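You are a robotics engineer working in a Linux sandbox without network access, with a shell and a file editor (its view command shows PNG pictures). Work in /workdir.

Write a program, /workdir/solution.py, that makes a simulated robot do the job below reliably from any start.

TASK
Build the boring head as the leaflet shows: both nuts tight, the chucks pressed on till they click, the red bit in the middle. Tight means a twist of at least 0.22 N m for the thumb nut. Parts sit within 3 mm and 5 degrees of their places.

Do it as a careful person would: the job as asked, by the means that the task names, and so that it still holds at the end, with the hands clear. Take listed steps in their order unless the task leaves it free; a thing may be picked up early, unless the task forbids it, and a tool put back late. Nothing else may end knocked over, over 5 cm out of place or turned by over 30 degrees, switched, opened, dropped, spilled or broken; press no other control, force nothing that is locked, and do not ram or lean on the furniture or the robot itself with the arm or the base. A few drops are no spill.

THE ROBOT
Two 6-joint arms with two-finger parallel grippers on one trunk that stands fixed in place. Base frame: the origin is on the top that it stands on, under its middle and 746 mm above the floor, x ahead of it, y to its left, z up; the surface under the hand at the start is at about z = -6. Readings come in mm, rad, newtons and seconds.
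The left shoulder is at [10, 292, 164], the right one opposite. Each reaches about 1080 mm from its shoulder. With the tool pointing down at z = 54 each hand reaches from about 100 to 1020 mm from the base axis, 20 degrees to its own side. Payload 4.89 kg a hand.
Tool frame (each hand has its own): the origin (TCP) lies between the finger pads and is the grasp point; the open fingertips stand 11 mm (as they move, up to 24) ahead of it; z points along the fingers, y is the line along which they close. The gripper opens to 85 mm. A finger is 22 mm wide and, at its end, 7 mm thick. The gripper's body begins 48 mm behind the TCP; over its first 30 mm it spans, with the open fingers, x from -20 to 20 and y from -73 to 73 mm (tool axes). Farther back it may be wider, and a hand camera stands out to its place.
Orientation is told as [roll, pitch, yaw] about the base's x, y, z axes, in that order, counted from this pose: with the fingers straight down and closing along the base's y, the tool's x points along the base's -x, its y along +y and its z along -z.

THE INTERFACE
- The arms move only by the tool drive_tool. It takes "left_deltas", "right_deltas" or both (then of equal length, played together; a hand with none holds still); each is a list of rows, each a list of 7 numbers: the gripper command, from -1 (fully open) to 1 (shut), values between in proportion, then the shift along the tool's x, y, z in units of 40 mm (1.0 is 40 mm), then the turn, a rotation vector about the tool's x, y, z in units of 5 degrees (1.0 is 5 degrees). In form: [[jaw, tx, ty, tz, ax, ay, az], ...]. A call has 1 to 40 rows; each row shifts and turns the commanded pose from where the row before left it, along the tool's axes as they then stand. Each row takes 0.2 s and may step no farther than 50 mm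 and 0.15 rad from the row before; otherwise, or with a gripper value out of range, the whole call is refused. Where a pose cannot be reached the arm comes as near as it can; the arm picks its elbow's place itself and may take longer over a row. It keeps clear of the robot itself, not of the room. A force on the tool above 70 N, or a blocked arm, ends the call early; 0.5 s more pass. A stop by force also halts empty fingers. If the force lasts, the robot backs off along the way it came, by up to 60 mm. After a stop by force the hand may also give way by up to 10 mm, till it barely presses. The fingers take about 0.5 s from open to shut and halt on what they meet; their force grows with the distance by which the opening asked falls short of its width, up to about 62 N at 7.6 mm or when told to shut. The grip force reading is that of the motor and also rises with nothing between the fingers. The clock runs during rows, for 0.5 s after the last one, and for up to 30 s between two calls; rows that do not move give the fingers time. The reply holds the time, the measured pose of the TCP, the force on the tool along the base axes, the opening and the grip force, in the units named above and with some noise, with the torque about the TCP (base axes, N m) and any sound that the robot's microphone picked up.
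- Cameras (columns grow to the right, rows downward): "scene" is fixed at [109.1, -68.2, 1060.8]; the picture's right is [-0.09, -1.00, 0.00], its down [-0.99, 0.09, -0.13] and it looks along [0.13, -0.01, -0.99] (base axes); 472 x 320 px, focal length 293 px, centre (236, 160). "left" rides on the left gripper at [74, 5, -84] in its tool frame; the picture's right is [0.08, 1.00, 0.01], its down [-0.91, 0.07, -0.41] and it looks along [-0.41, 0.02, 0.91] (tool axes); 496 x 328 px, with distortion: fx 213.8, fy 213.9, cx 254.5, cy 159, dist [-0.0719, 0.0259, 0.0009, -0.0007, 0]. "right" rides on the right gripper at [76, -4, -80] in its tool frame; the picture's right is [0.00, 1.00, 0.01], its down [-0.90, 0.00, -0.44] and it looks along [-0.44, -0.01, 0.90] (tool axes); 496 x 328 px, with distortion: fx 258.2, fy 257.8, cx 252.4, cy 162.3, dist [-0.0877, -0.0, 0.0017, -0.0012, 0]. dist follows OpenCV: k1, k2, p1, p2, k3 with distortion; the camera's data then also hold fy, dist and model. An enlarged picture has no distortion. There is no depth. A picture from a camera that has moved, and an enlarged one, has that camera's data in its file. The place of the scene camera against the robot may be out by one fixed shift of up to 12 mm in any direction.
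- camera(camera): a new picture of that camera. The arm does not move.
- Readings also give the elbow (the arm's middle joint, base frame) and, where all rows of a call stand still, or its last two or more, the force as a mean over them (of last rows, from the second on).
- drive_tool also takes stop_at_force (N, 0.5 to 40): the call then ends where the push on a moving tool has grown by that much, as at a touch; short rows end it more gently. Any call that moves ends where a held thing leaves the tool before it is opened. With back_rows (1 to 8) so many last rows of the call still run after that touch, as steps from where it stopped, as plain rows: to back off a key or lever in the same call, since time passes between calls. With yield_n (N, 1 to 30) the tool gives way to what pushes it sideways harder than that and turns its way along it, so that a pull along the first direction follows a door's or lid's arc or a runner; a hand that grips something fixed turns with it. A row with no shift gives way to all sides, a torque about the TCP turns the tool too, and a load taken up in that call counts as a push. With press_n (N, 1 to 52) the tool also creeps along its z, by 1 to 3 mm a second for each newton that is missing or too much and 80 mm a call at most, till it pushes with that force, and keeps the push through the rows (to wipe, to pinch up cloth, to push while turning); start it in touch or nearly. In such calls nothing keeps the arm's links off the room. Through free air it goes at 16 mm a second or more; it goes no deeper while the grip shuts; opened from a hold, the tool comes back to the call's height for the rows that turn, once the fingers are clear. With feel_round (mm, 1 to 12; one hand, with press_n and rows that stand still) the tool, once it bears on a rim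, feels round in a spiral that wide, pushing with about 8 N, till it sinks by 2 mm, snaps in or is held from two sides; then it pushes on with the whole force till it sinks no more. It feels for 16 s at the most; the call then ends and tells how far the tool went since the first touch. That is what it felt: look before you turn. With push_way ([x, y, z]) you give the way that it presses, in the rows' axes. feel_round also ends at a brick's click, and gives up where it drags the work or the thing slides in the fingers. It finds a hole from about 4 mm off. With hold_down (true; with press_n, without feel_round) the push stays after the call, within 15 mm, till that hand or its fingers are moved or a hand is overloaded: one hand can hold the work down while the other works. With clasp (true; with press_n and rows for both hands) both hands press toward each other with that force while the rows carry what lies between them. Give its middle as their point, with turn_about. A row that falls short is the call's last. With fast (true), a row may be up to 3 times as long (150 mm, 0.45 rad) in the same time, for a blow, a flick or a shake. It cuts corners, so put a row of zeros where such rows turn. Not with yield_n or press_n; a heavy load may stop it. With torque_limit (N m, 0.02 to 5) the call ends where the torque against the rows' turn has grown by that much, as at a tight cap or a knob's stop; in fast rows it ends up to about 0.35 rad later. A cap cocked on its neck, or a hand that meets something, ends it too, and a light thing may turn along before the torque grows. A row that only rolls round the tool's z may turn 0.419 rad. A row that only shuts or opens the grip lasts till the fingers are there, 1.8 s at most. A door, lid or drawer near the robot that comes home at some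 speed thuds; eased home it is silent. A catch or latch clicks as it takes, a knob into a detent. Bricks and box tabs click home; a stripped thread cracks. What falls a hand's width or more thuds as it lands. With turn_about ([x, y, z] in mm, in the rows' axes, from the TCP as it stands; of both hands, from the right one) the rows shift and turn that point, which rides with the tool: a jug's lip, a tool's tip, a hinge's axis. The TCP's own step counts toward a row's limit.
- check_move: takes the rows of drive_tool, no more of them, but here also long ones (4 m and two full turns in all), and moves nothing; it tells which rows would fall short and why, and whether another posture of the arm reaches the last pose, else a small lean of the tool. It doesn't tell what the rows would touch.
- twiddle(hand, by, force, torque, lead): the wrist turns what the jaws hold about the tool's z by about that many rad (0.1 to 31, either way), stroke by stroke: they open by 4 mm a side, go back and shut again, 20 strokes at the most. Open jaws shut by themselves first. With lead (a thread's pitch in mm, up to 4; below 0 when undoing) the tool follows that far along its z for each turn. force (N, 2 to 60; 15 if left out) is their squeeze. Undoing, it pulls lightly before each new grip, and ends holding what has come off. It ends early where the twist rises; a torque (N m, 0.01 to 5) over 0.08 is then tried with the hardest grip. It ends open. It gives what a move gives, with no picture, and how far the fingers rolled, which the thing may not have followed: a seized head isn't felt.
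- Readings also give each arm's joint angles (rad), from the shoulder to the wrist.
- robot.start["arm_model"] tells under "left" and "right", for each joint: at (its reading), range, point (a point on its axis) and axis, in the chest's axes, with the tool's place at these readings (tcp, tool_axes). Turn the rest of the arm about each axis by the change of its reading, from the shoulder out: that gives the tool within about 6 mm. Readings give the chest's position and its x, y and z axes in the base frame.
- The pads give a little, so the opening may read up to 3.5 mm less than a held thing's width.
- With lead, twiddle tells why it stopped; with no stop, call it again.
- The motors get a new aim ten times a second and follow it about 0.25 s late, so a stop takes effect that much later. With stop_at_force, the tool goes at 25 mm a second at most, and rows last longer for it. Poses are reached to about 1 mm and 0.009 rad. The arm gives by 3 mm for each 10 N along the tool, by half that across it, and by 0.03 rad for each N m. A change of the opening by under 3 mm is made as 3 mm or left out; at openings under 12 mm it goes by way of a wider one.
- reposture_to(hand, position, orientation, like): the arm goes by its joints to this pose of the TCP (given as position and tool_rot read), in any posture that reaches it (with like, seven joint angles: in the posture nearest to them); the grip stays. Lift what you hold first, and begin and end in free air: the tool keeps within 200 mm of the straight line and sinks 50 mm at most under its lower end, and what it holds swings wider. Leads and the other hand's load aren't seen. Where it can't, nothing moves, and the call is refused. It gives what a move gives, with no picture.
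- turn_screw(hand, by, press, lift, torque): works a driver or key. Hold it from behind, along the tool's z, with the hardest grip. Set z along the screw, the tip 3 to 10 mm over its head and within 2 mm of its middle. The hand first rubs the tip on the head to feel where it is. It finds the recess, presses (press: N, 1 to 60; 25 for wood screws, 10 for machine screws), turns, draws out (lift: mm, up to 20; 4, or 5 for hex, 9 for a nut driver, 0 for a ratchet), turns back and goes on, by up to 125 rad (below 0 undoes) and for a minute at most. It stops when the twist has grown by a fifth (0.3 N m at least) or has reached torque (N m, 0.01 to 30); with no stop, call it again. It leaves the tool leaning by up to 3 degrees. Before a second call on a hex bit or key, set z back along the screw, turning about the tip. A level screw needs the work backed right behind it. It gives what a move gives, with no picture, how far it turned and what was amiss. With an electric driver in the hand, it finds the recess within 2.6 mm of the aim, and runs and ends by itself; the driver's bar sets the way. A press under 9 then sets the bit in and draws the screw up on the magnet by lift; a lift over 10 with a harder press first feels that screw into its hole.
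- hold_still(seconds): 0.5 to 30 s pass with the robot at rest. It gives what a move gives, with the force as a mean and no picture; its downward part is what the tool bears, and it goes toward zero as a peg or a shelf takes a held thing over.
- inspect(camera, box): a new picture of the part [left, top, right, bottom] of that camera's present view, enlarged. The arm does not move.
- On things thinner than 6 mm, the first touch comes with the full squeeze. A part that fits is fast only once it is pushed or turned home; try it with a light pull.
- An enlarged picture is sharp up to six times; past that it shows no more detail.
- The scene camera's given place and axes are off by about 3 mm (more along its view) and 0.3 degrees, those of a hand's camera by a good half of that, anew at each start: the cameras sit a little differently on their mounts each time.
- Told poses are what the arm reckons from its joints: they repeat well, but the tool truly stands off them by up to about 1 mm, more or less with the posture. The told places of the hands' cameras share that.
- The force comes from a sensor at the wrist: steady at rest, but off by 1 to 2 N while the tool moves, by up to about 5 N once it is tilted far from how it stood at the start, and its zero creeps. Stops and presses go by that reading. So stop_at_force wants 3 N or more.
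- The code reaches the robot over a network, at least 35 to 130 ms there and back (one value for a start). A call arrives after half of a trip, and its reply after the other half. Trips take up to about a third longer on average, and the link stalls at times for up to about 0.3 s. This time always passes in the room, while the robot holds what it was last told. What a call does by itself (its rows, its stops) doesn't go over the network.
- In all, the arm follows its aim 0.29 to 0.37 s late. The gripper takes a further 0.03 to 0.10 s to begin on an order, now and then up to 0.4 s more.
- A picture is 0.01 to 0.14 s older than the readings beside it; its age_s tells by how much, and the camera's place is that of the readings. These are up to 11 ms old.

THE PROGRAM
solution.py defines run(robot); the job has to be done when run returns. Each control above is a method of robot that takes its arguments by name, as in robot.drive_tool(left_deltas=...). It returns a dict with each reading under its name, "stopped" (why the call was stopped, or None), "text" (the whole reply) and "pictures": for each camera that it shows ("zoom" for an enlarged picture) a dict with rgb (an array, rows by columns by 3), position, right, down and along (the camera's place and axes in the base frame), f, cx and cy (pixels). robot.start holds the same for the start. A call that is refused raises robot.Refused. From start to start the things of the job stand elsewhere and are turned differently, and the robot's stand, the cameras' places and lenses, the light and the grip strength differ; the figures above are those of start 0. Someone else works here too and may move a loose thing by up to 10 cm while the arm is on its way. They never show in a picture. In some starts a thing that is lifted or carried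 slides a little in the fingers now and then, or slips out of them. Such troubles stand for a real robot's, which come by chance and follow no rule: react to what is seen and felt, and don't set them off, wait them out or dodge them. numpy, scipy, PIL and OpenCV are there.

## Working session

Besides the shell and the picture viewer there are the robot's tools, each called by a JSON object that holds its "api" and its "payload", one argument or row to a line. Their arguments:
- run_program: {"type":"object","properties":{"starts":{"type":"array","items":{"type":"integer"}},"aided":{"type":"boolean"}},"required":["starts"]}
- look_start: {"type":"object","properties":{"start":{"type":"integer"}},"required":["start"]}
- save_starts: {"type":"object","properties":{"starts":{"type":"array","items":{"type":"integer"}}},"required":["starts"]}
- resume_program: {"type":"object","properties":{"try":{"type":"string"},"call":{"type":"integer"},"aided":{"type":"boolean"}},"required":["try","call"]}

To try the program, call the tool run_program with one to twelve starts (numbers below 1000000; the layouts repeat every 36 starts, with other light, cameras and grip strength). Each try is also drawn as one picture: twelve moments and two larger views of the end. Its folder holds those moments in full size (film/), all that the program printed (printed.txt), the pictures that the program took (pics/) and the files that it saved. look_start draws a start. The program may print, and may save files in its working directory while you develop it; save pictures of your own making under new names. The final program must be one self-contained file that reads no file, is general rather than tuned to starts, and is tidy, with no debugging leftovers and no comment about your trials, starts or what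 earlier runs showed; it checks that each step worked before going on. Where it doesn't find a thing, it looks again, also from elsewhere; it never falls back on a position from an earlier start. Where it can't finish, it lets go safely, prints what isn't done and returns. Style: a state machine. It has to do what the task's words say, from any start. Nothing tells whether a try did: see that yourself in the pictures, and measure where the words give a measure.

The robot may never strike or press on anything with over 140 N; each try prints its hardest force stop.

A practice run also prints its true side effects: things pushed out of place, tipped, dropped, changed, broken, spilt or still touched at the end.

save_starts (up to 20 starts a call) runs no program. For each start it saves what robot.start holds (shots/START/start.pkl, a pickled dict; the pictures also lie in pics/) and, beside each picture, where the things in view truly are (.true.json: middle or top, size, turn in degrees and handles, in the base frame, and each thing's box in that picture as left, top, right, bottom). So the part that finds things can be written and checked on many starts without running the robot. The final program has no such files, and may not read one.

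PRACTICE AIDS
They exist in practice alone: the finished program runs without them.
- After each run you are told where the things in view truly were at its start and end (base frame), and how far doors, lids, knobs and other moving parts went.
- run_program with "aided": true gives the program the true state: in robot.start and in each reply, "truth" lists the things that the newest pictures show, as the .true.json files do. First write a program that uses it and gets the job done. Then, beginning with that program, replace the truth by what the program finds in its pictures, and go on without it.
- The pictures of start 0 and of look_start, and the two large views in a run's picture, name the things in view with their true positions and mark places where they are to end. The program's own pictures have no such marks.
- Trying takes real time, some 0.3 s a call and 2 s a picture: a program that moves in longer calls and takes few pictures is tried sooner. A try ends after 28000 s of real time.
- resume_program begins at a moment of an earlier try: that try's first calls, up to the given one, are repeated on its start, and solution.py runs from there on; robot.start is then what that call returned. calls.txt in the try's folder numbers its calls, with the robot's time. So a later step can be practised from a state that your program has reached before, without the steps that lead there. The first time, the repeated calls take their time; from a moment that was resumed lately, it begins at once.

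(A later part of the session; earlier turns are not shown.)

View /workdir/out/ends_042.png

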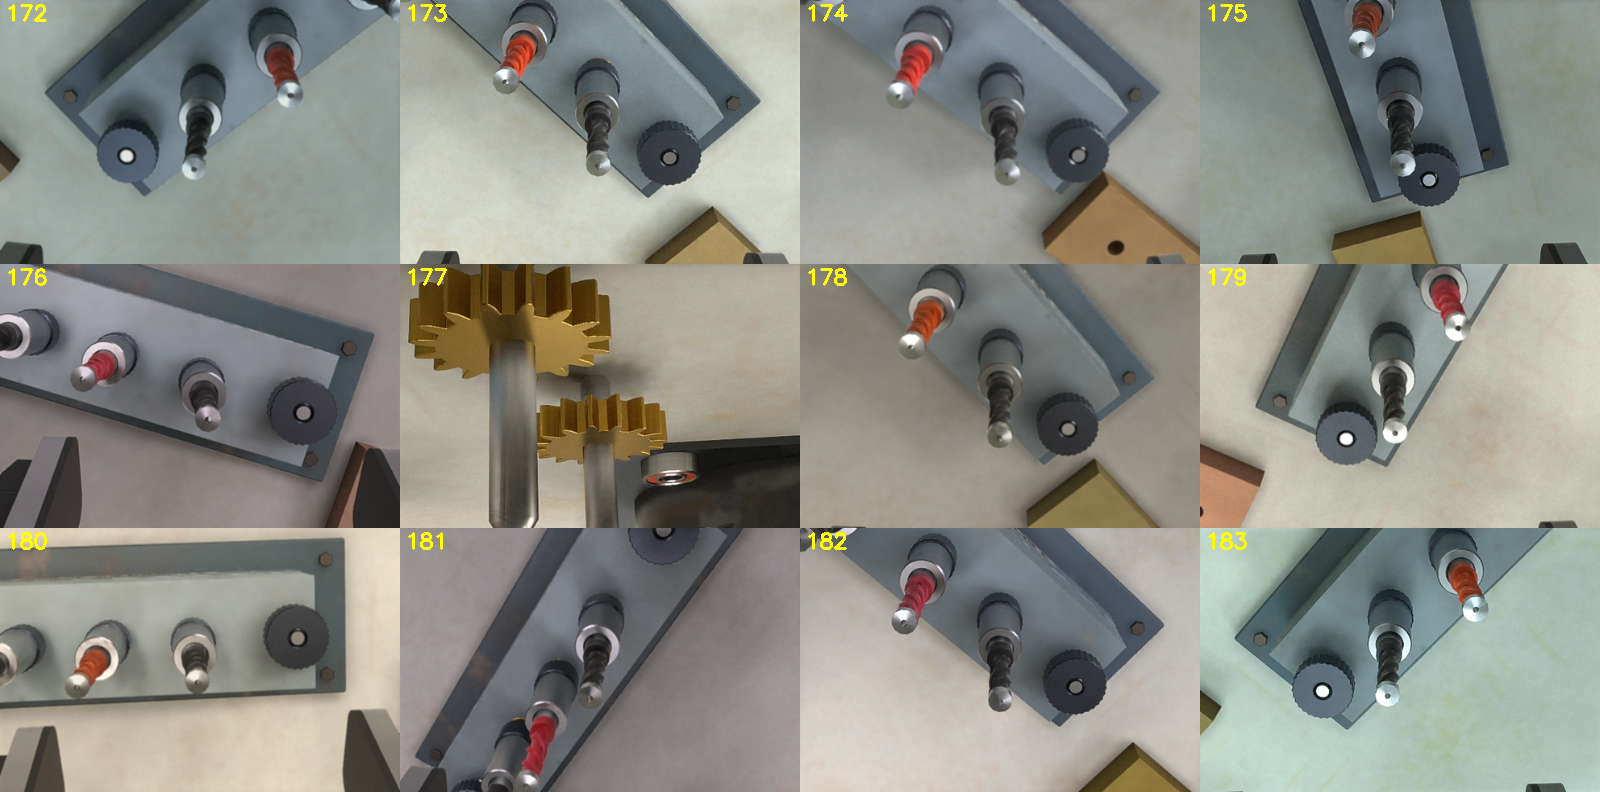

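View /workdir/runs/042_start177/film.png

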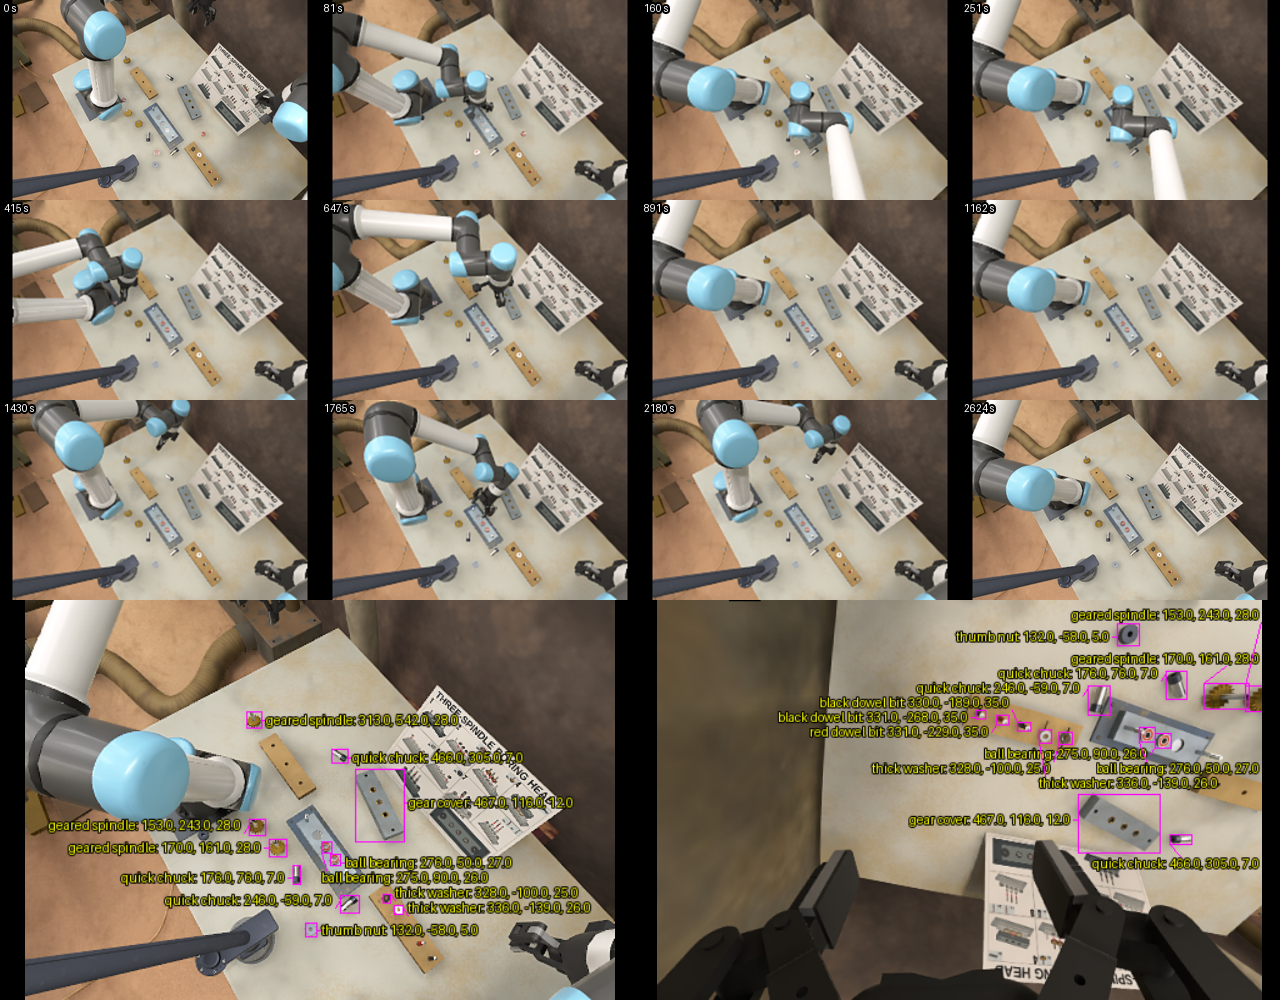

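```bash
cd /workdir && cat src/60_job.py
```

```text
# ---------------------------------------------------------------- the job

SURVEY_POINTS = ((330, 350), (130, 130), (400, 40))
# The hand's turn in degrees, the point looked at along the housing, and the camera's distance.
HOUSING_VIEWS = ((-135, 0, 250), (-90, -50, 170), (-30, 0, 180), (30, 0, 250), (90, 50, 170), (135, 0, 180))
MOST_SETBACKS, MOST_SEARCHES, MOST_STEPS = 20, 4, 600


class State(Enum):
    SURVEY = auto()
    CALIBRATE = auto()
    CHOOSE = auto()
    SEARCH = auto()
    PEER = auto()
    EXAMINE = auto()
    APPROACH = auto()
    PICK = auto()
    LAY_DOWN = auto()
    INSERT = auto()
    FASTEN = auto()
    CHECK = auto()
    RECOVER = auto()
    FINISH = auto()
    END = auto()


class Job:
    """The state machine: the method named like a state does its work and returns the next state."""

    def __init__(self, robot):
        self.robot, self.scene = robot, Scene()
        self.arms = left, right = Arm(robot, "left", 1), Arm(robot, "right", -1)
        left.other, right.other, self.arm = right, left, left
        self.part, self.plan, self.views, self.lost_at = None, None, [], None
        self.setbacks, self.steps, self.searches = 0, 0, 0
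        self.moved_aside, self.peered_under = [], []

    def run(self):
        state = State.SURVEY
        while state is not State.END:
            self.steps += 1
            if self.steps > MOST_STEPS or self.setbacks > MOST_SETBACKS:
                state = State.FINISH
            try:
                state = getattr(self, state.name.lower())()
            except (Setback, self.robot.Refused) as trouble:
                print(f"{state.name}: {trouble}")
                self.setbacks += 1
                state = State.END if state is State.FINISH else State.RECOVER
        for seat in self.scene.todo:
            print(f"Not done: the {seat.kind.name} at {seat.x * self.scene.scale:+.0f} mm along the housing.")

    @property
    def seat(self):
        return self.scene.todo[0]

    @property
    def housing(self):
        return self.scene.of(HOUSING)[0]

    def space(self):
        return Space(self.arm, self.scene, self.part if self.arm.load else None)

    def on_seat(self, height):
        return self.housing.out([self.seat.x, 0, height])

    def seat_poses(self):
        """The poses in which the part would be at home; a gear's teeth must meet its neighbour's gaps."""
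        if self.part.kind is not self.seat.kind:
            return []
        home, yaw = self.on_seat(self.seat.home), self.housing.pose.yaw
        for gear in self.scene.seated:
            if self.part.kind in GEARED and gear.kind in GEARED and norm(gear.pose.p - home) < 60:
                yaw = 2 * self.housing.pose.yaw - gear.pose.yaw + TOOTH / 2
        return [Pose(home, attitude(yaw + spin)) for spin in np.arange(0, 2 * np.pi, self.part.kind.period or 15 * DEG)]

    def park(self, arm, *points):
        space = Space(arm, self.scene)
        pose = space.parking(*points)
        return norm(pose.p - arm.pose.p) < 10 or space.reach([Aim(pose, pose)])

    def engage(self, arm, *points):
        """Makes an arm the working one and parks the other, if it can so that it leaves the points free."""
        self.arm, other = arm, arm.other
        if not (self.park(other, *points) or self.park(arm) and self.park(other, *points) or self.park(other)):
            other.retrace()
            raise Setback(f"there is no way to park the {other.name} arm")

    def prospect(self, arm):
        """A cost for fetching the part with an arm."""
        part = self.part
        parked = Space(arm.other, self.scene).parking(part.middle, self.on_seat(0))
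        plans = Space(arm, self.scene, other_at=parked).plans(part, self.seat_poses())
        return (plans[0].cost if plans else 99) + norm(part.middle - arm.shoulder) / 100 + 2 * (arm is not self.arm)

    def face(self, point, distance, vantages=VANTAGES):
        """Turns a camera on the point: that of the nearer arm, or else the other's."""
        for arm in sorted(self.arms, key=lambda arm: norm(point - arm.shoulder) - 200 * (arm is self.arm)):
            self.engage(arm, point)
            if self.space().face(point, distance, vantages):
                return True
        return False

    def come_over(self, point, height, opening):
        """Brings the upright fingers over a point; returns the tool's pose for their tips at the point."""
        arm, space = self.arm, self.space()
        yaws = arm.pose.yaw + np.arange(0, 360, 15) * DEG
        tools = [Pose(point + fingertip(opening) * Z, tool_axes(yaw)) for yaw in yaws]
        tools = space.handiest(tools, opening, 12)
        aim = space.reach(Aim(tool, tool.shifted(height * Z), opening or arm.asked) for tool in tools[:6])
        if not aim:
            raise Setback("there is no way to the housing")
        return aim.tool

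    def touch(self, point, force=0, shaft=0):
        """Sets the shut fingers on a level face near the point and presses; returns how far over the point it lies.

        Where a shaft of some length stands on the face, the fingers come open and hold it straight.
        """
        arm, opening = self.arm, 24 if shaft else 0
        tool = self.come_over(point, shaft + 24, opening)
        arm.grip(opening)
        if not arm.feel(tool.shifted(-7 * Z), step=3):
            raise Setback("the fingers felt nothing where a face was expected")
        if force:
            arm.grip(0)
            arm.press(force)
        height = arm.pose.p[2] - tool.p[2]
        arm.grip(opening)
        arm.rise(shaft + HOVER)
        return height

    def study(self, part, vantages=VANTAGES):
        """Close pictures of a part from two sides."""
        views, eye = [], None
        while len(views) < 2 and self.space().face(part.middle, 160 + 0.6 * part.radius, vantages, eye):
            views.append(self.arm.look(part.middle, part.radius + 22))
            eye = views[0].camera.p
        if not views:
            raise Setback(f"there is no place from which to see the {part.kind.name}")
        return views

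    def is_on_seat(self, part, height):
        """Whether the part stands upright on the seat's axis, with its foot under the height."""
        x, y, z = part.pose.p - self.on_seat(height)
        return part.kind is self.seat.kind and np.hypot(x, y) < 2.5 and z < 0 and part.pose.tilt < 6 * DEG

    def hover(self):
        """Brings the open hand over the best grasp of the part that it can get to, and returns that plan or None."""
        space = self.space()
        return space.reach(space.plans(self.part, self.seat_poses())[:60])

    def doubt(self, part):
        """Starts a search around a part that is gone or may have been misread."""
        self.scene.doubt(part)
        self.scene.unseen |= self.scene.cells_near(part.middle, 160)
        self.lost_at = part.middle
        return State.SEARCH

    # ------------------------------------------------------------ states

    def survey(self):
        """Looks over the whole table from high up for the large things."""
        for arm in self.arms:
            arm.rise(max(0, 400 - arm.pose.p[2]))
        for arm, (x, y) in product(self.arms[::-1], SURVEY_POINTS):
            self.engage(arm)
            if self.space().face(np.array([x + 40 * self.setbacks, y * arm.side, 0]), 450):
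                self.views += arm.look_around()
        self.scene.find_housing(self.views)
        if not self.scene.of(HOUSING):
            raise Setback("the housing is not to be seen")
        self.scene.find_large(self.views)
        self.lost_at = self.housing.middle
        return State.CALIBRATE

    def calibrate(self):
        """Sees the housing from all sides and touches it: that fixes its place and the camera's mount."""
        arm, scene, views = self.arm.other if self.arm.calibrated else self.arm, self.scene, []
        self.engage(arm)
        for yaw, x, distance in HOUSING_VIEWS:
            space, point = self.space(), self.housing.out([x, 0, BLOCK_TOP])
            tool = space.vantage(point, distance, heading(point - arm.shoulder) + yaw * DEG, 0, 20 * DEG)
            if space.reach([Aim(tool, tool)]):
                views.append(arm.look(point, 0.48 * distance))
        others = scene.besides(self.housing)
        seen = self.housing.at(self.housing.pose)
        freedom = slack((4, 4, 4), scale=0 if arm.other.calibrated else 0.02)
        fit(seen, views, freedom, (6, 4, 3, 2, 1.5), others, arm=arm)
        if len(views) < 3 or seen.score < SURE:
            self.scene = scene if arm.other.calibrated else Scene()
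            arm.mount = np.zeros(6)
            raise Setback("the housing could not be measured")
        self.views += views[::3]
        point = seen.out([20, 0, BLOCK_TOP])
        error = self.touch(point)
        seen.pose = seen.pose.shifted(error * Z)
        arm.mount[2] -= error
        arm.calibrated = True
        if not arm.other.calibrated:
            self.housing.pose, self.housing.scale = seen.pose, seen.scale
            scene.table, scene.scale = seen.pose.p[2], seen.scale
            return State.CALIBRATE
        arm.offset = self.housing.pose.p - seen.pose.p
        arm.pose = arm.pose.shifted(arm.offset)
        for thing in others:
            thing.pose = Pose([*thing.pose.p[:2], scene.table], thing.pose.R)
            thing.scale = thing.scale if thing.kind is LEAFLET else scene.scale
            fit(thing, self.views, slack((4, 4, 0.3)), (5, 3, 2), scene.besides(thing))
        scene.find_large(self.views)
        scene.find_small(self.views, 10)
        return State.CHOOSE

    def choose(self):
        """Picks the part for the next seat, first of all one that lies on it, or a neighbour that is in its way."""
        if not self.scene.todo:
            return State.FINISH
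        parts = [t for t in self.scene.loose(self.seat.kind) if t.score > SURE or self.searches]
        missing = any(map(self.scene.lacks, [*GRIPS, BOARD])) or not self.scene.of(LEAFLET)
        if not parts or missing and self.scene.blind_spot(self.lost_at) is not None:
            return State.SEARCH
        parts = [t for t in parts if gap_between(t, t.at(Pose(self.on_seat(self.seat.caught)))) < 3] or parts
        self.part = min(parts, key=lambda t: (t.troubles // 2, t.score <= SURE, norm(t.middle - self.arm.pose.p)))
        if self.part.troubles > (MOST_TROUBLES if self.part in self.scene.doubted else 3):
            return self.doubt(self.part)
        if self.part.troubles > 1:
            for other in self.scene.loose(BEARING, SPINDLE, COVER, NUT, CHUCK):
                if other not in [self.part, *self.moved_aside] and gap_between(other, self.part) < 22:
                    self.moved_aside.append(other)
                    self.part = other
                    break
        return State.EXAMINE

    def search(self):
        """Looks for missing parts: closely at doubtful ones, then where it has not looked, at last under the gears."""
        scene, point = self.scene, self.scene.blind_spot(self.lost_at)
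        gears = [t for t in scene.loose(SPINDLE) if t not in self.peered_under and scene.lacks(BEARING)]
        least = LIKELY if point is None and not gears else PROMISING
        leads = [t for t in scene.loose(*GRIPS) if least < t.score <= SURE and t not in scene.doubted]
        if leads:
            self.part = part = max(leads, key=lambda t: t.score)
            part.score = 0.0
            if part.troubles < 2 and self.face(part.middle, 180):
                scene.confirm(part, self.study(part))
            if part.score <= SURE:
                scene.doubt(part)
        elif point is not None:
            scene.unseen &= ~scene.cells_near(point, 60)
            if self.face(point, 340 - 40 * self.searches):
                views = self.arm.look_around()
                scene.find_large(views)
                scene.find_small(views, 16, scene.cells_near(point, 180 if self.searches else np.inf))
        elif gears:
            self.part = gears[0]
            return State.PEER
        else:
            self.searches += 1
            self.peered_under, scene.doubted, scene.unseen = [], [], scene.top.copy()
            for part in scene.loose(*GRIPS):
                part.score = min(part.score, SURE)
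        return State.CHOOSE if self.searches < MOST_SEARCHES else State.FINISH

    def peer(self):
        """Looks under a gear from low down, since a missing bearing may sit on the spindle already."""
        self.peered_under.append(self.part)
        wall = Thing(BEARING_WALL, self.part.pose, self.part.scale)
        if self.face(wall.middle, 170, LOW_VANTAGES):
            self.scene.find_bearing_on(self.part, self.study(wall, LOW_VANTAGES))
        return State.CHOOSE

    def examine(self):
        """Chooses the arm for the part and measures it closely; a part that is on its seat already stays there."""
        part, troubles = self.part, self.part.troubles
        prospects = {arm: self.prospect(arm) for arm in self.arms}
        arms = [arm for arm in sorted(self.arms, key=prospects.get) if prospects[arm] < min(prospects.values()) + 50]
        self.engage(arms[troubles % len(arms)], part.middle, self.on_seat(0))
        self.views, self.arm.clicked = self.study(part), False
        self.scene.confirm(part, self.views)
        if part.score <= (LIKELY if part in self.scene.doubted else SURE):
            return self.doubt(part)
        stays = self.is_on_seat(part, self.seat.caught) and (troubles % 3 or part.kind is NUT)
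        return State.FASTEN if stays else State.APPROACH

    def approach(self):
        """Goes over the part and measures it once more from there."""
        part, before, plan = self.part, self.part.middle, self.hover()
        if plan:
            self.views.append(self.arm.look(part.middle, part.radius + 12))
            self.scene.confirm(part, self.views)
            if part.score <= LIKELY:
                return self.doubt(part)
            shift = part.middle - before
            plan = self.hover() or norm(shift) < 1.5 and plan._replace(tool=plan.tool.shifted(shift))
        if not plan:
            raise Setback(f"the {self.arm.name} hand has no way to take the {part.kind.name}")
        self.plan = plan
        return State.PICK

    def pick(self):
        """Takes the part, checks its width between the fingers and lifts it."""
        arm, part, plan = self.arm, self.part, self.plan
        arm.feel(plan.tool.shifted(-plan.grip.feel * Z), force=5, step=4)
        if arm.pose.p[2] > plan.tool.p[2] + 3:
            raise Setback(f"the fingers met something over the {part.kind.name}")
        arm.grip(0)
        if not -4 < arm.opening - plan.load.width < (2.5 if plan.direct else 4):
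            raise Setback(f"the fingers shut to {arm.opening:.1f} mm, which is not the {part.kind.name}'s width")
        miss = arm.pose.inv() * plan.tool
        arm.load = plan.load._replace(hold=Pose(miss.p * (X + Z), turn(rotvec(miss.R) * Y)) * plan.load.hold)
        self.searches, self.scene.doubted = 0, [t for t in self.scene.doubted if t is not part]
        arm.move(plan.hover)
        self.space().withdraw(self.scene.table + CRUISE_FLOOR - part.surface(8)[:, 2].min())
        return State.INSERT if plan.direct else State.LAY_DOWN

    def lay_down(self):
        """Sets the held part on a free spot, so that it can be taken again in a better way."""
        arm, part, space = self.arm, self.part, self.space()
        spots = list(space.free_spots(part))
        goals = chain((goal for _, goal in space.set_downs(arm.load, arm.pose, spots)),
                      (arm.load.tool_for(part.resting(spot).pose) for spot in spots))
        aim = space.reach(Aim(goal, goal.shifted(30 * Z), arm.load.width) for goal in goals)
        if not aim:
            raise Setback(f"there is no place to lay the {part.kind.name}")
        arm.feel(aim.tool.shifted(-6 * Z), step=3)
        arm.grip(min(WIDE_OPEN, arm.load.width + 16))
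        part.laid_at.append(part.middle)
        self.space().withdraw(HOVER + 15)
        return State.CHOOSE

    def insert(self):
        """Lowers the held part onto its seat by touch, and lets go once it is caught there."""
        arm, part, seat, space = self.arm, self.part, self.seat, self.space()
        entry, caught, home = (self.on_seat(height)[2] for height in (seat.entry, seat.caught, seat.home))
        goals = space.seatings(arm.load, self.seat_poses())
        aim = space.reach(Aim(goal, goal.shifted((entry - home + 22) * Z), arm.load.width) for goal in goals)
        if not aim:
            return State.LAY_DOWN
        arm.move(aim.hover.shifted(-10 * Z))
        arm.feel(aim.tool.shifted(-3 * Z), force=7)
        for search in (0, 3, 5):
            if part.pose.p[2] > caught and search:
                arm.press(8, feel_round=search)
            if part.pose.p[2] > caught:
                self.wiggle()
                arm.feel(arm.pose.shifted((home - 3 - part.pose.p[2]) * Z), force=10)
        if part.pose.p[2] > caught:
            raise Setback(f"the {part.kind.name} stands {part.pose.p[2] - home:.1f} mm over its seat")
        if part.pose.p[2] > home + 1.2 and part.kind not in (NUT, WASHER):
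            arm.press(22)
        arm.grip(arm.load.width + 9)
        arm.rise(part.pose.p[2] + part.height + fingertip(0) + 24 - arm.pose.p[2])
        return State.FASTEN

    def wiggle(self):
        """Turns the held part to and fro about its axis under a light push."""
        angles = np.sin(np.linspace(0, 2 * np.pi, 24)) * (0.5 if self.part.kind.large else 10) * DEG
        self.arm.press(10, [self.arm.pose.spun(self.part.pose.p, angle) for angle in angles])

    def fasten(self):
        """Screws a nut down, or presses a push fit till it has clicked or is felt to be home."""
        part, seat = self.part, self.seat
        if part.kind is NUT:
            self.tighten()
        elif seat.face and not (part.kind is CHUCK and self.arm.clicked):
            face, shaft = self.on_seat(seat.home + seat.face), round(part.height - seat.face * part.scale)
            if not any(abs(self.touch(face, FIRM_PUSH, shaft)) < limit for limit in (0.8, 1.2, 1.8)):
                raise Setback(f"the {part.kind.name} does not go home")
        return State.CHECK

    def tighten(self):
        """Turns the nut till it has borne the full twist twice running, down on its washer."""
        arm, nut, grip, lead = self.arm, self.part, GRIPS[NUT][0], THREAD_PITCH * self.scene.scale
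        rim = self.on_seat(self.housing.into(nut.pose.p)[2] + grip.height + 1)
        arm.feel(self.come_over(rim, 24, grip.width + 12), step=4)
        down, borne = self.on_seat(self.seat.home + grip.height + 4)[2] + fingertip(grip.width), 0
        for _ in range(9):
            arm.twiddle(3 if borne else 31, 0.01 if borne else lead, torque=NUT_TORQUE)
            borne = borne + 1 if "rose to the torque" in arm.stopped else 0
            if borne == 2 and arm.pose.p[2] < down:
                return
            if borne == 2:
                arm.twiddle(-4, -lead)
                borne = 0
        raise Setback("the nut does not come tight")

    def check(self):
        """Looks whether the part is at home: from where the hand is, and in doubt from two more sides."""
        arm, part, scene = self.arm, self.part, self.scene
        home = part.at(Pose(self.on_seat(self.seat.home), attitude(part.pose.yaw)))
        arm.rise(max(0, home.pose.p[2] + part.height + fingertip(0) + HOVER - arm.pose.p[2]))
        arm.grip(max(arm.asked, 60))
        views = [arm.look(home.middle, part.radius + 12)]
        seen = fit(home.at(home.pose), views, slack((0.5, 0.5, 2)), (4, 2, 1.5), scene.besides(part))
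        if seen.score < SURE or norm(seen.middle - home.middle) > 2:
            seen = fit(seen, self.study(home), slack((2, 2, 3)), (4, 3, 2, 1.5), scene.besides(part))
        if seen.score < LIKELY or norm(seen.middle - home.middle) > 2.8:
            raise Setback(f"the {part.kind.name} is not seen in its place")
        part.pose, part.score = Pose(home.pose.p, seen.pose.R), 1.0
        scene.seated.append(part)
        print(f"The {part.kind.name} at {scene.todo.pop(0).x * scene.scale:+.0f} mm is seated.")
        self.setbacks = self.steps = 0
        return State.CHOOSE

    def recover(self):
        """Frees the hand and lifts it; a part that is still held is tried once more and then laid down."""
        arm, part = self.arm, self.part
        if not arm.load:
            arm.grip(min(WIDE_OPEN, arm.opening + 10))
            if part in self.scene.loose(*GRIPS):
                part.troubles += 1
                self.let_fall(part)
        self.space().withdraw(min(self.scene.table + 230 - arm.pose.p[2], 80))
        if arm.load:
            return State.INSERT if self.setbacks % 2 else State.LAY_DOWN
        if all(arm.calibrated for arm in self.arms):
            return State.CHOOSE
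        return State.CALIBRATE if self.scene.of(HOUSING) else State.SURVEY

    def let_fall(self, part):
        """Supposes a part that was last known in the air to have dropped onto its seat or onto what lies below."""
        seat, ground = self.seat, self.scene.ground(part.middle[None], part)[0]
        if self.is_on_seat(part, seat.entry + 100):
            part.pose = Pose(self.on_seat(max(seat.home, seat.caught - 4)), part.pose.R)
        elif part.surface(8)[:, 2].min() > ground + 10:
            part.pose = part.resting(np.r_[part.middle[:2], ground]).pose

    def finish(self):
        arm = self.arm
        if arm.load:
            arm.feel(arm.pose.shifted((self.scene.table - arm.pose.p[2]) * Z), step=4)
        arm.grip(min(WIDE_OPEN, arm.opening + 10))
        self.space().withdraw(self.scene.table + 230 - arm.pose.p[2])
        self.park(arm)
        return State.END


def run(robot):
    Job(robot).run()
```

```bash
cd /workdir && cat src/40_arm.py src/50_planning.py
```

```text
# ---------------------------------------------------------------- the arms

ROW_SHIFT, GENTLE_SHIFT, ROW_TWIST, ROWS_PER_CALL = 40.0, 25.0, 0.14, 40


class Setback(Exception):
    """A move or a step did not go as planned."""


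class Load(NamedTuple):
    """A held part, its pose in the tool's frame and its width between the pads."""
    part: Thing
    hold: Pose
    width: float

    def tool_for(self, pose):
        return pose * self.hold.inv()


class Arm(Linkage):
    """An arm with its hand and camera.

    mount corrects the camera's told place (shift and turn in the tool's axes), and offset
    brings the arm's told positions into line with the other arm's at the housing.
    """

    def __init__(self, robot, name, side):
        super().__init__(side)
        self.robot, self.name, self.load, self.other, self.last_trip = robot, name, None, None, []
        self.mount, self.offset, self.calibrated, self.clicked = np.zeros(6), np.zeros(3), False, False
        self.note(robot.start)
        self.asked = min(self.opening, WIDE_OPEN)
        self.optics = robot.camera(camera=name)["pictures"][name]
        self.lens = self.pose.inv() * camera_pose(self.optics)

    def note(self, reply):
        self.pose = Pose(reply[f"{self.name}_position"] + self.offset, tool_axes(*reply[f"{self.name}_tool_rot"][::-1]))
        self.q = np.delete(reply[f"{self.name}_joint angles"], 2)
        self.opening = reply[f"{self.name}_opening"]
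        self.stopped = reply["stopped"] or ""
        self.clicked |= "heard: snap" in reply["text"]
        if self.load:
            part = self.load.part
            part.pose = self.pose * self.load.hold
            if self.opening < self.load.width - 4.5:
                self.load = None
                raise Setback(f"the {part.kind.name} has slipped from the fingers")

    def rows(self, poses):
        steps = [a.inv() * b for a, b in zip([self.pose] + poses, poses)]
        return [np.r_[1 - 2 * self.asked / WIDE_OPEN, s.p / 40, rotvec(s.R) / (5 * DEG)].tolist() for s in steps]

    def can_follow(self, poses):
        poses = poses[::-(len(poses) // ROWS_PER_CALL + 1)][::-1]
        return "every row is in reach" in self.robot.check_move(**{f"{self.name}_deltas": self.rows(poses)})["text"]

    def drive(self, poses, **options):
        rows = self.rows(poses)
        for first in range(0, len(rows), ROWS_PER_CALL):
            self.note(self.robot.drive_tool(**{f"{self.name}_deltas": rows[first:first + ROWS_PER_CALL]}, **options))
            if self.stopped:
                break

    def follow(self, poses, opening=None):
        """Goes through free air and comes to rest at the last pose."""
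        self.asked = self.asked if opening is None else opening
        self.drive(poses + poses[-1:])
        if self.stopped or norm(self.pose.p - poses[-1].p) > 25:
            raise Setback(f"the {self.name} hand did not get where it was sent ({self.stopped or 'out of reach'})")

    def retrace(self):
        """Goes back along as much of its last trip as it has made, if the other arm leaves room for that."""
        trip, self.last_trip = self.last_trip or [self.pose], []
        nearest = np.argmin([self.pose.apart(pose) for pose in trip])
        poses = through([self.pose, *trip[nearest::-1]], ROW_SHIFT, ROW_TWIST)
        if self.can_follow(poses):
            self.follow(poses)

    def move(self, goal):
        self.follow(self.pose.steps_to(goal, GENTLE_SHIFT, ROW_TWIST))

    def rise(self, height):
        self.move(self.pose.shifted(height * Z))

    def feel(self, goal, force=4.0, step=2.0):
        """Goes slowly toward the goal; tells whether it touched something on the way."""
        self.drive(self.pose.steps_to(goal, step, ROW_TWIST), stop_at_force=force)
        return bool(self.stopped)

    def press(self, force, poses=None, feel_round=0):
        """Pushes straight down; the hand gives way to the sides, or else feels around for a hole."""
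        options = {"feel_round": feel_round} if feel_round else {"yield_n": 2}
        self.drive(poses or 12 * [self.pose], press_n=force, push_way=(-Z @ self.pose.R).tolist(), **options)

    def grip(self, opening):
        self.asked, self.load = opening, None
        self.drive([self.pose])

    def twiddle(self, by, lead, **options):
        self.note(self.robot.twiddle(hand=self.name, by=by, lead=lead, **options))
        self.asked = self.opening

    @lru_cache(None)
    def hand(self, opening):
        """The solids of the hand in the tool's frame."""
        x, y, z = self.lens.p
        return tuple(finger_solids(opening) + [tube(84, -285, -78), box(34, 50, -115, -68, -39),
                                               box(38, 36, z - 30, z + 6, x + 4, y), box(x, 30, z - 40, z - 5, x / 2)])

    @lru_cache(None)
    def hand_points(self, opening):
        """Points on the hand, and for each a 0 if it lies on the fingers' ends, else a 1."""
        ends = np.vstack([s.surface(4) for s in self.hand(opening)[:4]])
        rest = np.vstack([s.surface(11) for s in self.hand(opening)[4:]])
        return np.vstack([ends, rest]), np.r_[np.zeros(len(ends)), np.ones(len(rest))]

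    def bodies(self, pose=None, margin=0):
        """The links and the hand, as they stand or as they would with the tool at a pose."""
        links = self.links(self.joints(pose) if pose else self.q)
        hand = Body(pose or self.pose, self.hand(round(self.opening)))
        return [link_body(start, end, radius + margin) for start, end, radius in links] + [hand]

    def picture(self, frame):
        reply = self.robot.inspect(camera=self.name, box=[int(round(edge)) for edge in frame])
        fingers = Body(self.pose, finger_solids(self.load.width if self.load else self.opening))
        blockers = [fingers] + TRUNK + FOOT_PLATES + self.bodies()[:2] + self.other.bodies()
        return View(reply["pictures"]["zoom"], self, blockers)

    def look(self, point, radius):
        """An enlarged picture of what lies within the radius of a point."""
        optics, local = self.optics, (self.pose * self.lens).into(point)
        size = np.array(optics["rgb"].shape[1::-1])
        ray = local[:2] / local[2]
        middle = [optics["cx"], optics["cy"]] + optics["f"] * ray * (1 + optics["dist"][0] * ray @ ray)
        half = size * np.clip(radius * optics["f"] * np.hypot(1, norm(ray)) / local[2] / size[1], 1 / 12, 1 / 2)
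        middle = np.clip(middle, half, size - half)
        return self.picture([*(middle - half), *(middle + half)])

    def look_around(self):
        """Four enlarged pictures that cover what the camera sees ahead of the fingers."""
        size = np.tile(self.optics["rgb"].shape[1::-1], 2)
        return [self.picture(size * [x, y, x + 0.45, y + 0.42]) for x in (0.08, 0.47) for y in (0.0, 0.32)]


# ---------------------------------------------------------------- planning

CRUISE_GAP, ARM_GAP, LINK_GAP, CRUISE_FLOOR, HOVER = 12.0, 12.0, 24.0, 72.0, 55.0
DETOURS = ((360, 140), (450, -200))
SKEWS = np.array([0, 12, -12, 24, -24]) * DEG
# Ways to look at a point: the tool's pitch and the line of sight's slant to the fingers in degrees, and a cost.
VANTAGES = ((18, 14, 0), (0, 22, 1), (-22, 22, 2), (22, 5, 3), (45, 22, 3), (40, 8, 4))
LOW_VANTAGES = ((-38, 33, 0), (-31, 33, 3), (-30, 25, 8))
PARK_BEARINGS = np.array([-18, -7, 5, 17, 40, 65, 95, 125]) * DEG


class Aim(NamedTuple):
    """A pose for the tool, and the one in free air to which the hand comes first, as wide as the opening."""
    tool: Pose
    hover: Pose
    opening: float = WIDE_OPEN


class Plan(NamedTuple):
    """An aim for a grasp, with its cost, its load and whether that can go straight to the seat."""
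    cost: float
    tool: Pose
    hover: Pose
    grip: Grip
    opening: float
    load: Load
    direct: bool = False


def grasps(part, grip, most_lean=50, step=15):
    """The tool's poses for a grip on a part as it lies: all around a round one, along or aslant to a long one."""
    spins = heading(Z @ part.pose.R) + np.arange(0, 360, step) * DEG
    if part.kind.large:
        spins = np.array([45, 135, 225, 315] if grip.roll else [0, 180]) * DEG
    for spin, lean, aside in product(spins, {grip.lean, -grip.lean}, {grip.aside, -grip.aside}):
        axes = tool_axes(spin, lean * DEG) @ turn(Z, grip.roll * DEG)
        back = [aside, 0, fingertip(grip.width * part.scale) - grip.beyond * part.scale]
        tool = part.pose * Pose(grip.height * part.scale * Z - axes @ back, axes)
        if angle_between(tool.z, -Z) < most_lean * DEG:
            yield tool


class Trip:
    """The search for a way from where the hand is to a goal; each sort of route is a list of poses, or None."""

    LEVERS = np.array([700, 700, 600, 350, 300, 120])

    def __init__(self, space, goal, opening):
        self.space, self.arm, self.opening = space, space.arm, opening
        self.ends = self.start, self.goal = space.arm.pose, goal
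        self.rooms = np.array([space.room(end, opening) for end in self.ends])

    def apart(self, pose):
        return np.array([norm((pose.p - end.p)[:2]) for end in self.ends])

    def is_clear(self, pose):
        """Whether there is room at a pose; near the ends, little more is asked for than there is at them."""
        return self.space.room(pose, self.opening) > min(CRUISE_GAP, *(self.rooms + 0.1 * self.apart(pose) - 3))

    def is_aloft(self, pose):
        """Whether the hand points down and is high enough to pass over what may lie on the table unseen."""
        heights = [end.p[2] - 5 for end in self.ends] + 0.25 * self.apart(pose)
        return pose.z[2] < -0.4 and pose.p[2] > min(self.space.scene.table + 2 * CRUISE_FLOOR, *heights)

    def swings(self, stops, height):
        """Poses from stop to stop at one height, with all joints turning evenly."""
        joints = [self.arm.joints(Pose([*stop.p[:2], height], stop.R), 0.15) for stop in stops]
        if any(q is None for q in joints):
            return []
        steps = [q for a, b in zip(joints, joints[1:]) for q in np.linspace(a, b, int(np.abs(b - a).max() / 0.125) + 2)]
        return [Pose([*pose.p[:2], height], pose.R) for pose in map(self.arm.tool_at, steps)]

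    def plain_route(self):
        """Up, across and down, as low as may be."""
        vias = [[]] + [[Pose([x, y * self.arm.side, 0], tool_axes(0))] for x, y in DETOURS]
        low, high = sorted(end.p[2] for end in self.ends)
        heights = [*(high + np.array([0, 35, 70, 120, 190, 280])), *np.arange(low, high, 45)[::-1]]
        for via, height in product(vias, heights):
            across = self.swings([self.start, *via, self.goal], height)
            poses = through([self.start, *across, self.goal], ROW_SHIFT, ROW_TWIST)
            if across and all(map(self.is_clear, poses)):
                return poses
        return None

    def steps(self, q, target):
        return list(np.linspace(q, target, int(norm((target - q) * self.LEVERS) / 16) + 2)[1:])

    def advance(self, q, target):
        """The joint angles up to which the straight way toward the target is free."""
        for step in self.steps(q, target):
            pose = self.arm.tool_at(step)
            if not (self.is_aloft(pose) and self.is_clear(pose)):
                break
            q = step
        return q

    def winding_route(self):
        """Found by growing trees of joint moves from both ends till they meet."""
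        ends = [self.arm.joints(end, 0.15) for end in self.ends]
        if any(q is None for q in ends) or self.rooms[1] < 0:
            return None
        low, high = np.maximum(np.min(ends, 0) - 0.7, JOINT_LOW), np.minimum(np.max(ends, 0) + 0.7, JOINT_HIGH)
        trees = [[[q]] for q in ends]
        for number, target in enumerate(np.random.default_rng(0).uniform(low, high, (300, 6))):
            for tree in trees[::1 if number % 2 else -1]:
                branch = tree[norm((np.array([b[-1] for b in tree]) - target) * self.LEVERS, axis=1).argmin()]
                target = self.advance(branch[-1], target)
                tree.append(branch + [target])
            there, back = trees[0][-1], trees[1][-1]
            if np.allclose(there[-1], back[-1]):
                poses = map(self.arm.tool_at, self.straightened(there + back[-2::-1]))
                return through([self.start, *poses, self.goal], ROW_SHIFT, ROW_TWIST)
        return None

    def straightened(self, corners):
        """Small steps along the corners of a way, cutting across wherever that is free."""
        for last in range(len(corners) - 1, 0, -1):
            if last == 1 or np.allclose(self.advance(corners[0], corners[last]), corners[last]):
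                return self.steps(corners[0], corners[last]) + self.straightened(corners[last:])
        return []


class Space:
    """The room in which an arm can move, with one part left out and the other hand at some pose.

    All of the hand but the fingers' ends counts as thicker by the margin,
    and the links keep an extra gap to the table and the things on it.
    """

    def __init__(self, arm, scene, without=None, other_at=None, margin=4.0):
        self.arm, self.scene, self.other_at, self.margin = arm, scene, other_at, margin
        self.other_arm = arm.other.bodies(other_at, ARM_GAP)
        self.bodies = scene.besides(without) + scene.fixtures + TRUNK + self.other_arm
        self.middles, self.radii = np.array([b.middle for b in self.bodies]), np.array([b.radius for b in self.bodies])

    def gaps(self, tool, opening, load=None, leeway=0.0):
        """The free room at points all over the hand, the outer links and the load."""
        q = self.arm.joints(tool, leeway)
        if q is None:
            return np.array([-99.0])
        points, bulky = self.arm.hand_points(round(opening))
        needs = self.margin * bulky
        if load:
            carried = load.part.at(load.hold).surface(8)
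            points, needs = np.vstack([points, carried]), np.r_[needs, np.zeros(len(carried))]
        links = self.arm.links(q)
        points = tool.out(points)
        gaps = np.min([link_body(*link).distance(points) for link in links[:2]], axis=0)
        for start, end, radius in links[2:]:
            inset = 0.6 * radius * unit(end - start)
            points = np.vstack([points, np.linspace(start + inset, end - inset, 9)])
            needs, gaps = np.r_[needs, 9 * [radius]], np.r_[gaps, 9 * [999]]
        extra = LINK_GAP * (needs > self.margin)
        gaps = np.minimum(gaps, points[:, 2] - self.scene.table - extra)
        apart = np.sqrt((points ** 2).sum(1) - 2 * self.middles @ points.T + (self.middles ** 2).sum(1)[:, None] + 1e-6)
        for body in compress(self.bodies, (apart - needs - extra).min(1) < self.radii + 20):
            gaps = np.minimum(gaps, body.distance(points, needs + extra + 20) - extra * isinstance(body, Thing))
        return gaps - needs

    def crowding(self, tool, opening, least):
        """A cost for how near things come to the hand; infinite where they come nearer than the least."""
        gaps = self.gaps(tool, opening)
        return np.sqrt(np.sum(ramp(gaps, 7, 0) ** 2)) / 2 if gaps.min() > least else np.inf

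    def nearness(self, tool, opening):
        """A cost for coming within the berth that the robot keeps around its shoulders."""
        points = tool.out(self.arm.hand_points(round(opening))[0])
        shoulders = TRUNK[2:] + self.arm.bodies(tool)[:1] + self.other_arm[:1]
        return 40 * ramp(min(body.distance(points, 40).min() for body in shoulders), 34, 18)

    def room(self, tool, opening):
        """The least free room around the arm and its load."""
        return self.gaps(tool, opening, self.arm.load, 0.15).min()

    def effort(self, tool, q=None):
        """A cost for the joints' way to a pose."""
        goal = self.arm.joints(tool)
        return np.inf if goal is None else 0.4 * np.abs(goal - (self.arm.q if q is None else q)).max()

    def reach(self, aims):
        """Takes the hand to the hover of the first aim that the arm can get to; returns that aim, or None."""
        aims, again = tee(aims)
        for route, choice in ((Trip.plain_route, aims), (Trip.winding_route, islice(again, 4))):
            for aim in choice:
                poses = route(Trip(self, aim.hover, aim.opening))
                if poses and self.arm.can_follow(poses + [aim.tool]):
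                    self.arm.last_trip = [self.arm.pose] + poses
                    self.arm.follow(poses, None if self.arm.load else aim.opening)
                    return aim
        return None

    def withdraw(self, height):
        """Lifts the hand by the height, or by as much of it as is free: straight up, or else back along the fingers."""
        arm, start = self.arm, self.arm.pose
        least = min(self.room(start, arm.opening), 5) - 3
        for lift, way in product(np.arange(height, 0, -20), (Z, start.z / min(start.z[2], -0.5))):
            poses = start.steps_to(start.shifted(lift * way), GENTLE_SHIFT, ROW_TWIST)
            if all(self.room(pose, arm.opening) > least for pose in poses) and arm.can_follow(poses):
                return arm.follow(poses)

    def parking(self, *points):
        """A pose off to the side, turned so that the shoulder leaves the room over the points free."""
        def room(pose):
            return min([170] + [body.distance(point + np.outer(np.arange(0, 400, 40), Z), 200).min()
                                for body, point in product(arm.bodies(pose)[1:], points)])

        def is_off_wall(pose):
            return all(wall.distance(body.surface(40)).min() > 25 for body in arm.bodies(pose))

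        arm, wall = self.arm, self.scene.fixtures[0]
        poses = [Pose(arm.shoulder + turn(Z, a) @ [335, 0, 240], tool_axes(a)) for a in arm.side * PARK_BEARINGS]
        poses[1:] = takewhile(is_off_wall, poses[1:])
        return max(poses[:4][-1:] + poses, key=room)

    def vantage(self, point, distance, yaw, pitch, slant):
        """The tool's pose from which the camera sees the point at a slant from the fingers' direction."""
        axes = tool_axes(yaw, pitch)
        return Pose(point - axes @ (self.arm.lens.p + distance * turn(Y, -slant) @ Z), axes)

    def face(self, point, distance, vantages=VANTAGES, away_from=None):
        """Brings the camera to where it sees the point, if asked from another side than a given eye."""
        options, around = [], [t for t in self.scene.things if 3 < t.distance(point[None], 200)[0] < 200]
        for yaw, (pitch, slant, cost), farther in product(range(0, 360, 30), vantages, (0, 1, 2)):
            tool = self.vantage(point, distance + 80 * farther, yaw * DEG, pitch * DEG, slant * DEG)
            eye = tool.out(self.arm.lens.p)
            if away_from is None or angle_between(eye - point, away_from - point) > 20 * DEG:
                hidden = sum(thing.hides(point + circle(9), eye).sum() for thing in around)
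                options.append((cost + 1.5 * (farther + hidden) + self.effort(tool), tool))
        tools = (tool for _, tool in sorted(options, key=lambda option: option[0])
                 if self.gaps(tool, WIDE_OPEN).min() > CRUISE_GAP and self.in_sight(point, tool))
        return self.reach(Aim(tool, tool) for tool in islice(tools, 20))

    def in_sight(self, point, tool):
        own = [link_body(*link) for link in self.arm.links(self.arm.joints(tool))[:2]]
        points, eye = point + circle(18, 10), tool.out(self.arm.lens.p)
        return not any(body.hides(points, eye).any() for body in own + TRUNK + self.arm.other.bodies())

    def way_in(self, tool, opening):
        """A pose from which the hand can go straight to the given one: over it, behind it, or None."""
        for way in (Z, -tool.z):
            if all(self.gaps(tool.shifted(d * way), opening).min() > 0.3 for d in (8, 20, 35, HOVER)):
                return tool.shifted(HOVER * way)
        return None

    def handiest(self, tools, opening, height, q=None):
        """Those of the tool's poses at which there is room for the hand from some height on, the best first."""
        costs = {t: self.effort(t, q) + self.crowding(t.shifted(height * Z), opening, 0) for t in tools}
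        return sorted((t for t in costs if costs[t] < np.inf), key=lambda t: costs[t] + self.nearness(t, opening))

    def seatings(self, load, poses, q=None):
        """The tool's poses for the load at one of the poses, the best first."""
        return self.handiest(map(load.tool_for, poses), load.width + 8, 2.5, q)

    def free_spots(self, part):
        """Places with room all around, near a part's way to the housing; new ones if it is laid again and again."""
        near = (part.middle + self.scene.bench.p) / 2
        spots = Chart.GRID[::7, ::7][cv2.erode(self.scene.top.astype(np.uint8), np.ones((41, 41)))[::7, ::7] > 0]
        spots = spots + self.scene.table * Z
        room = np.min([body.distance(spots + 10 * Z, 200) - (70 if body in TRUNK or body.radius > 200 else 0)
                       for body in self.bodies], axis=0)
        costs = norm(spots - near, axis=1) / 8 - np.minimum(room, 65)
        costs[norm(spots - self.arm.shoulder, axis=1) < 340] += 999
        for spot in part.laid_at[1:][-3:]:
            costs[norm((spots - spot)[:, :2], axis=1) < 80] = np.inf
        for _ in range(7):
            spot = spots[costs.argmin()]
            costs[norm(spots - spot, axis=1) < 100] = np.inf
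            yield spot

    def set_downs(self, load, tool, spots):
        """The ways to lay the load on one of the spots, the handiest rest first: its number and the tool's pose."""
        spin = heading(Z @ load.hold.R)
        for (number, tilt), spot in product(enumerate(load.part.kind.rests), spots):
            axes = turn(Y, tilt) @ turn(Z, wrap(spin, np.pi) * load.part.kind.large - spin)
            if angle_between(load.tool_for(Pose(R=axes)).z, -Z) > 52 * DEG or not stable(load.part.kind, tilt):
                continue
            poses = [load.part.at(Pose(R=turn(Z, yaw * DEG) @ axes)).resting(spot).pose for yaw in range(0, 360, 30)]
            goals = self.seatings(load, poses, self.arm.joints(tool, 0.15))
            for goal in islice((goal for goal in goals if self.is_handy(load.part.at(goal * load.hold))), 3):
                yield number, goal

    def is_handy(self, part):
        """Whether there is ample room for a part and for the best grip that it allows as it lies."""
        if any(gap_between(body, part) < 12 for body in self.bodies):
            return False
        for grip in GRIPS[part.kind]:
            tools = [tool for tool in grasps(part, grip) if abs(tool.R[2, 1]) < 0.1]
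            if tools:
                return any(all(self.gaps(tool.spun(part.middle, angle).shifted(4 * Z), grip.width + 14).min() > 4.3
                               for angle in SKEWS[:3]) for tool in tools)
        return False

    def plans(self, part, seat_poses):
        """Grasps of a part, the best first; where good ones are few, also tight ones and ones askew to it."""
        plans = self.options(part, seat_poses, 15, [0])
        if part.troubles + len(part.laid_at) > 1 or sum(plan.cost < 45 for plan in plans) < 4:
            tight = Space(self.arm, self.scene, None, self.other_at, 0)
            more = tight.options(part, seat_poses, 5, SKEWS if part.pose.tilt > 45 * DEG else [0])
            plans += [plan._replace(cost=plan.cost + 15) for plan in more]
        return sorted(plans, key=lambda plan: plan.cost)

    def options(self, part, seat_poses, step, skews):
        """Grasps with which a part can go to its seat or be laid down; one that is askew turns it as it shuts."""
        plans, around = [], Space(self.arm, self.scene, part, self.other_at)
        spots, outlooks = list(around.free_spots(part)), {}
        for skew, grip in product(skews, GRIPS[part.kind]):
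            if grip.roll and abs(skew) > SKEWS[1]:
                continue
            costs = np.array([plan.cost for plan in plans])
            if sum(costs < grip.cost + 2) > 4 or skew and sum(costs < 55) > 20:
                break
            for plan in sorted(self.approaches(part, grip, step, skew), key=lambda plan: plan.cost)[:16]:
                key = (grip, *np.round(8 * plan.load.hold.z))
                if key not in outlooks:
                    outlooks[key] = around.outlook(plan.load, plan.tool, seat_poses, spots)
                if outlooks[key] < np.inf:
                    plans.append(plan._replace(cost=plan.cost + outlooks[key], direct=outlooks[key] == 0))
        return plans

    def approaches(self, part, grip, step, skew):
        """The grasps of one sort for which there is room."""
        around, width = Space(self.arm, self.scene, part, self.other_at, self.margin), grip.width * part.scale
        turned = part.at(part.pose.spun(part.out(grip.height * Z), skew))
        plays = np.minimum((26, 18, 11) if skew else (14, 8, 4.5), WIDE_OPEN - 0.1 - width)
        for tool in (t for t in grasps(turned, grip, 62, step) if around.gaps(t, width).min() > 0.2):
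            cost, opening = min((self.crowding(tool, width + play, 0.3) + 14 / play, width + play) for play in plays)
            hover = cost < np.inf and self.way_in(tool, opening)
            if hover:
                cost += grip.cost + self.effort(tool) + self.nearness(tool, opening) + 40 * abs(skew)
                cost += 8 * abs(tool.R[2, 1]) + 20 * ramp(angle_between(tool.z, -Z), 48 * DEG, 62 * DEG)
                yield Plan(cost, tool, hover, grip, opening, Load(part, tool.inv() * turned.pose, width))

    def outlook(self, load, tool, seat_poses, spots):
        """The cost of what follows a grasp: none if it leads straight to the seat."""
        most_lean = (32 if stable(load.part.kind, 0) else 50) * DEG
        if angle_between(load.hold.z, -Z) < most_lean and self.seatings(load, seat_poses):
            return 0
        return 10 + 15 * next(self.set_downs(load, tool, spots), [np.inf])[0]
```

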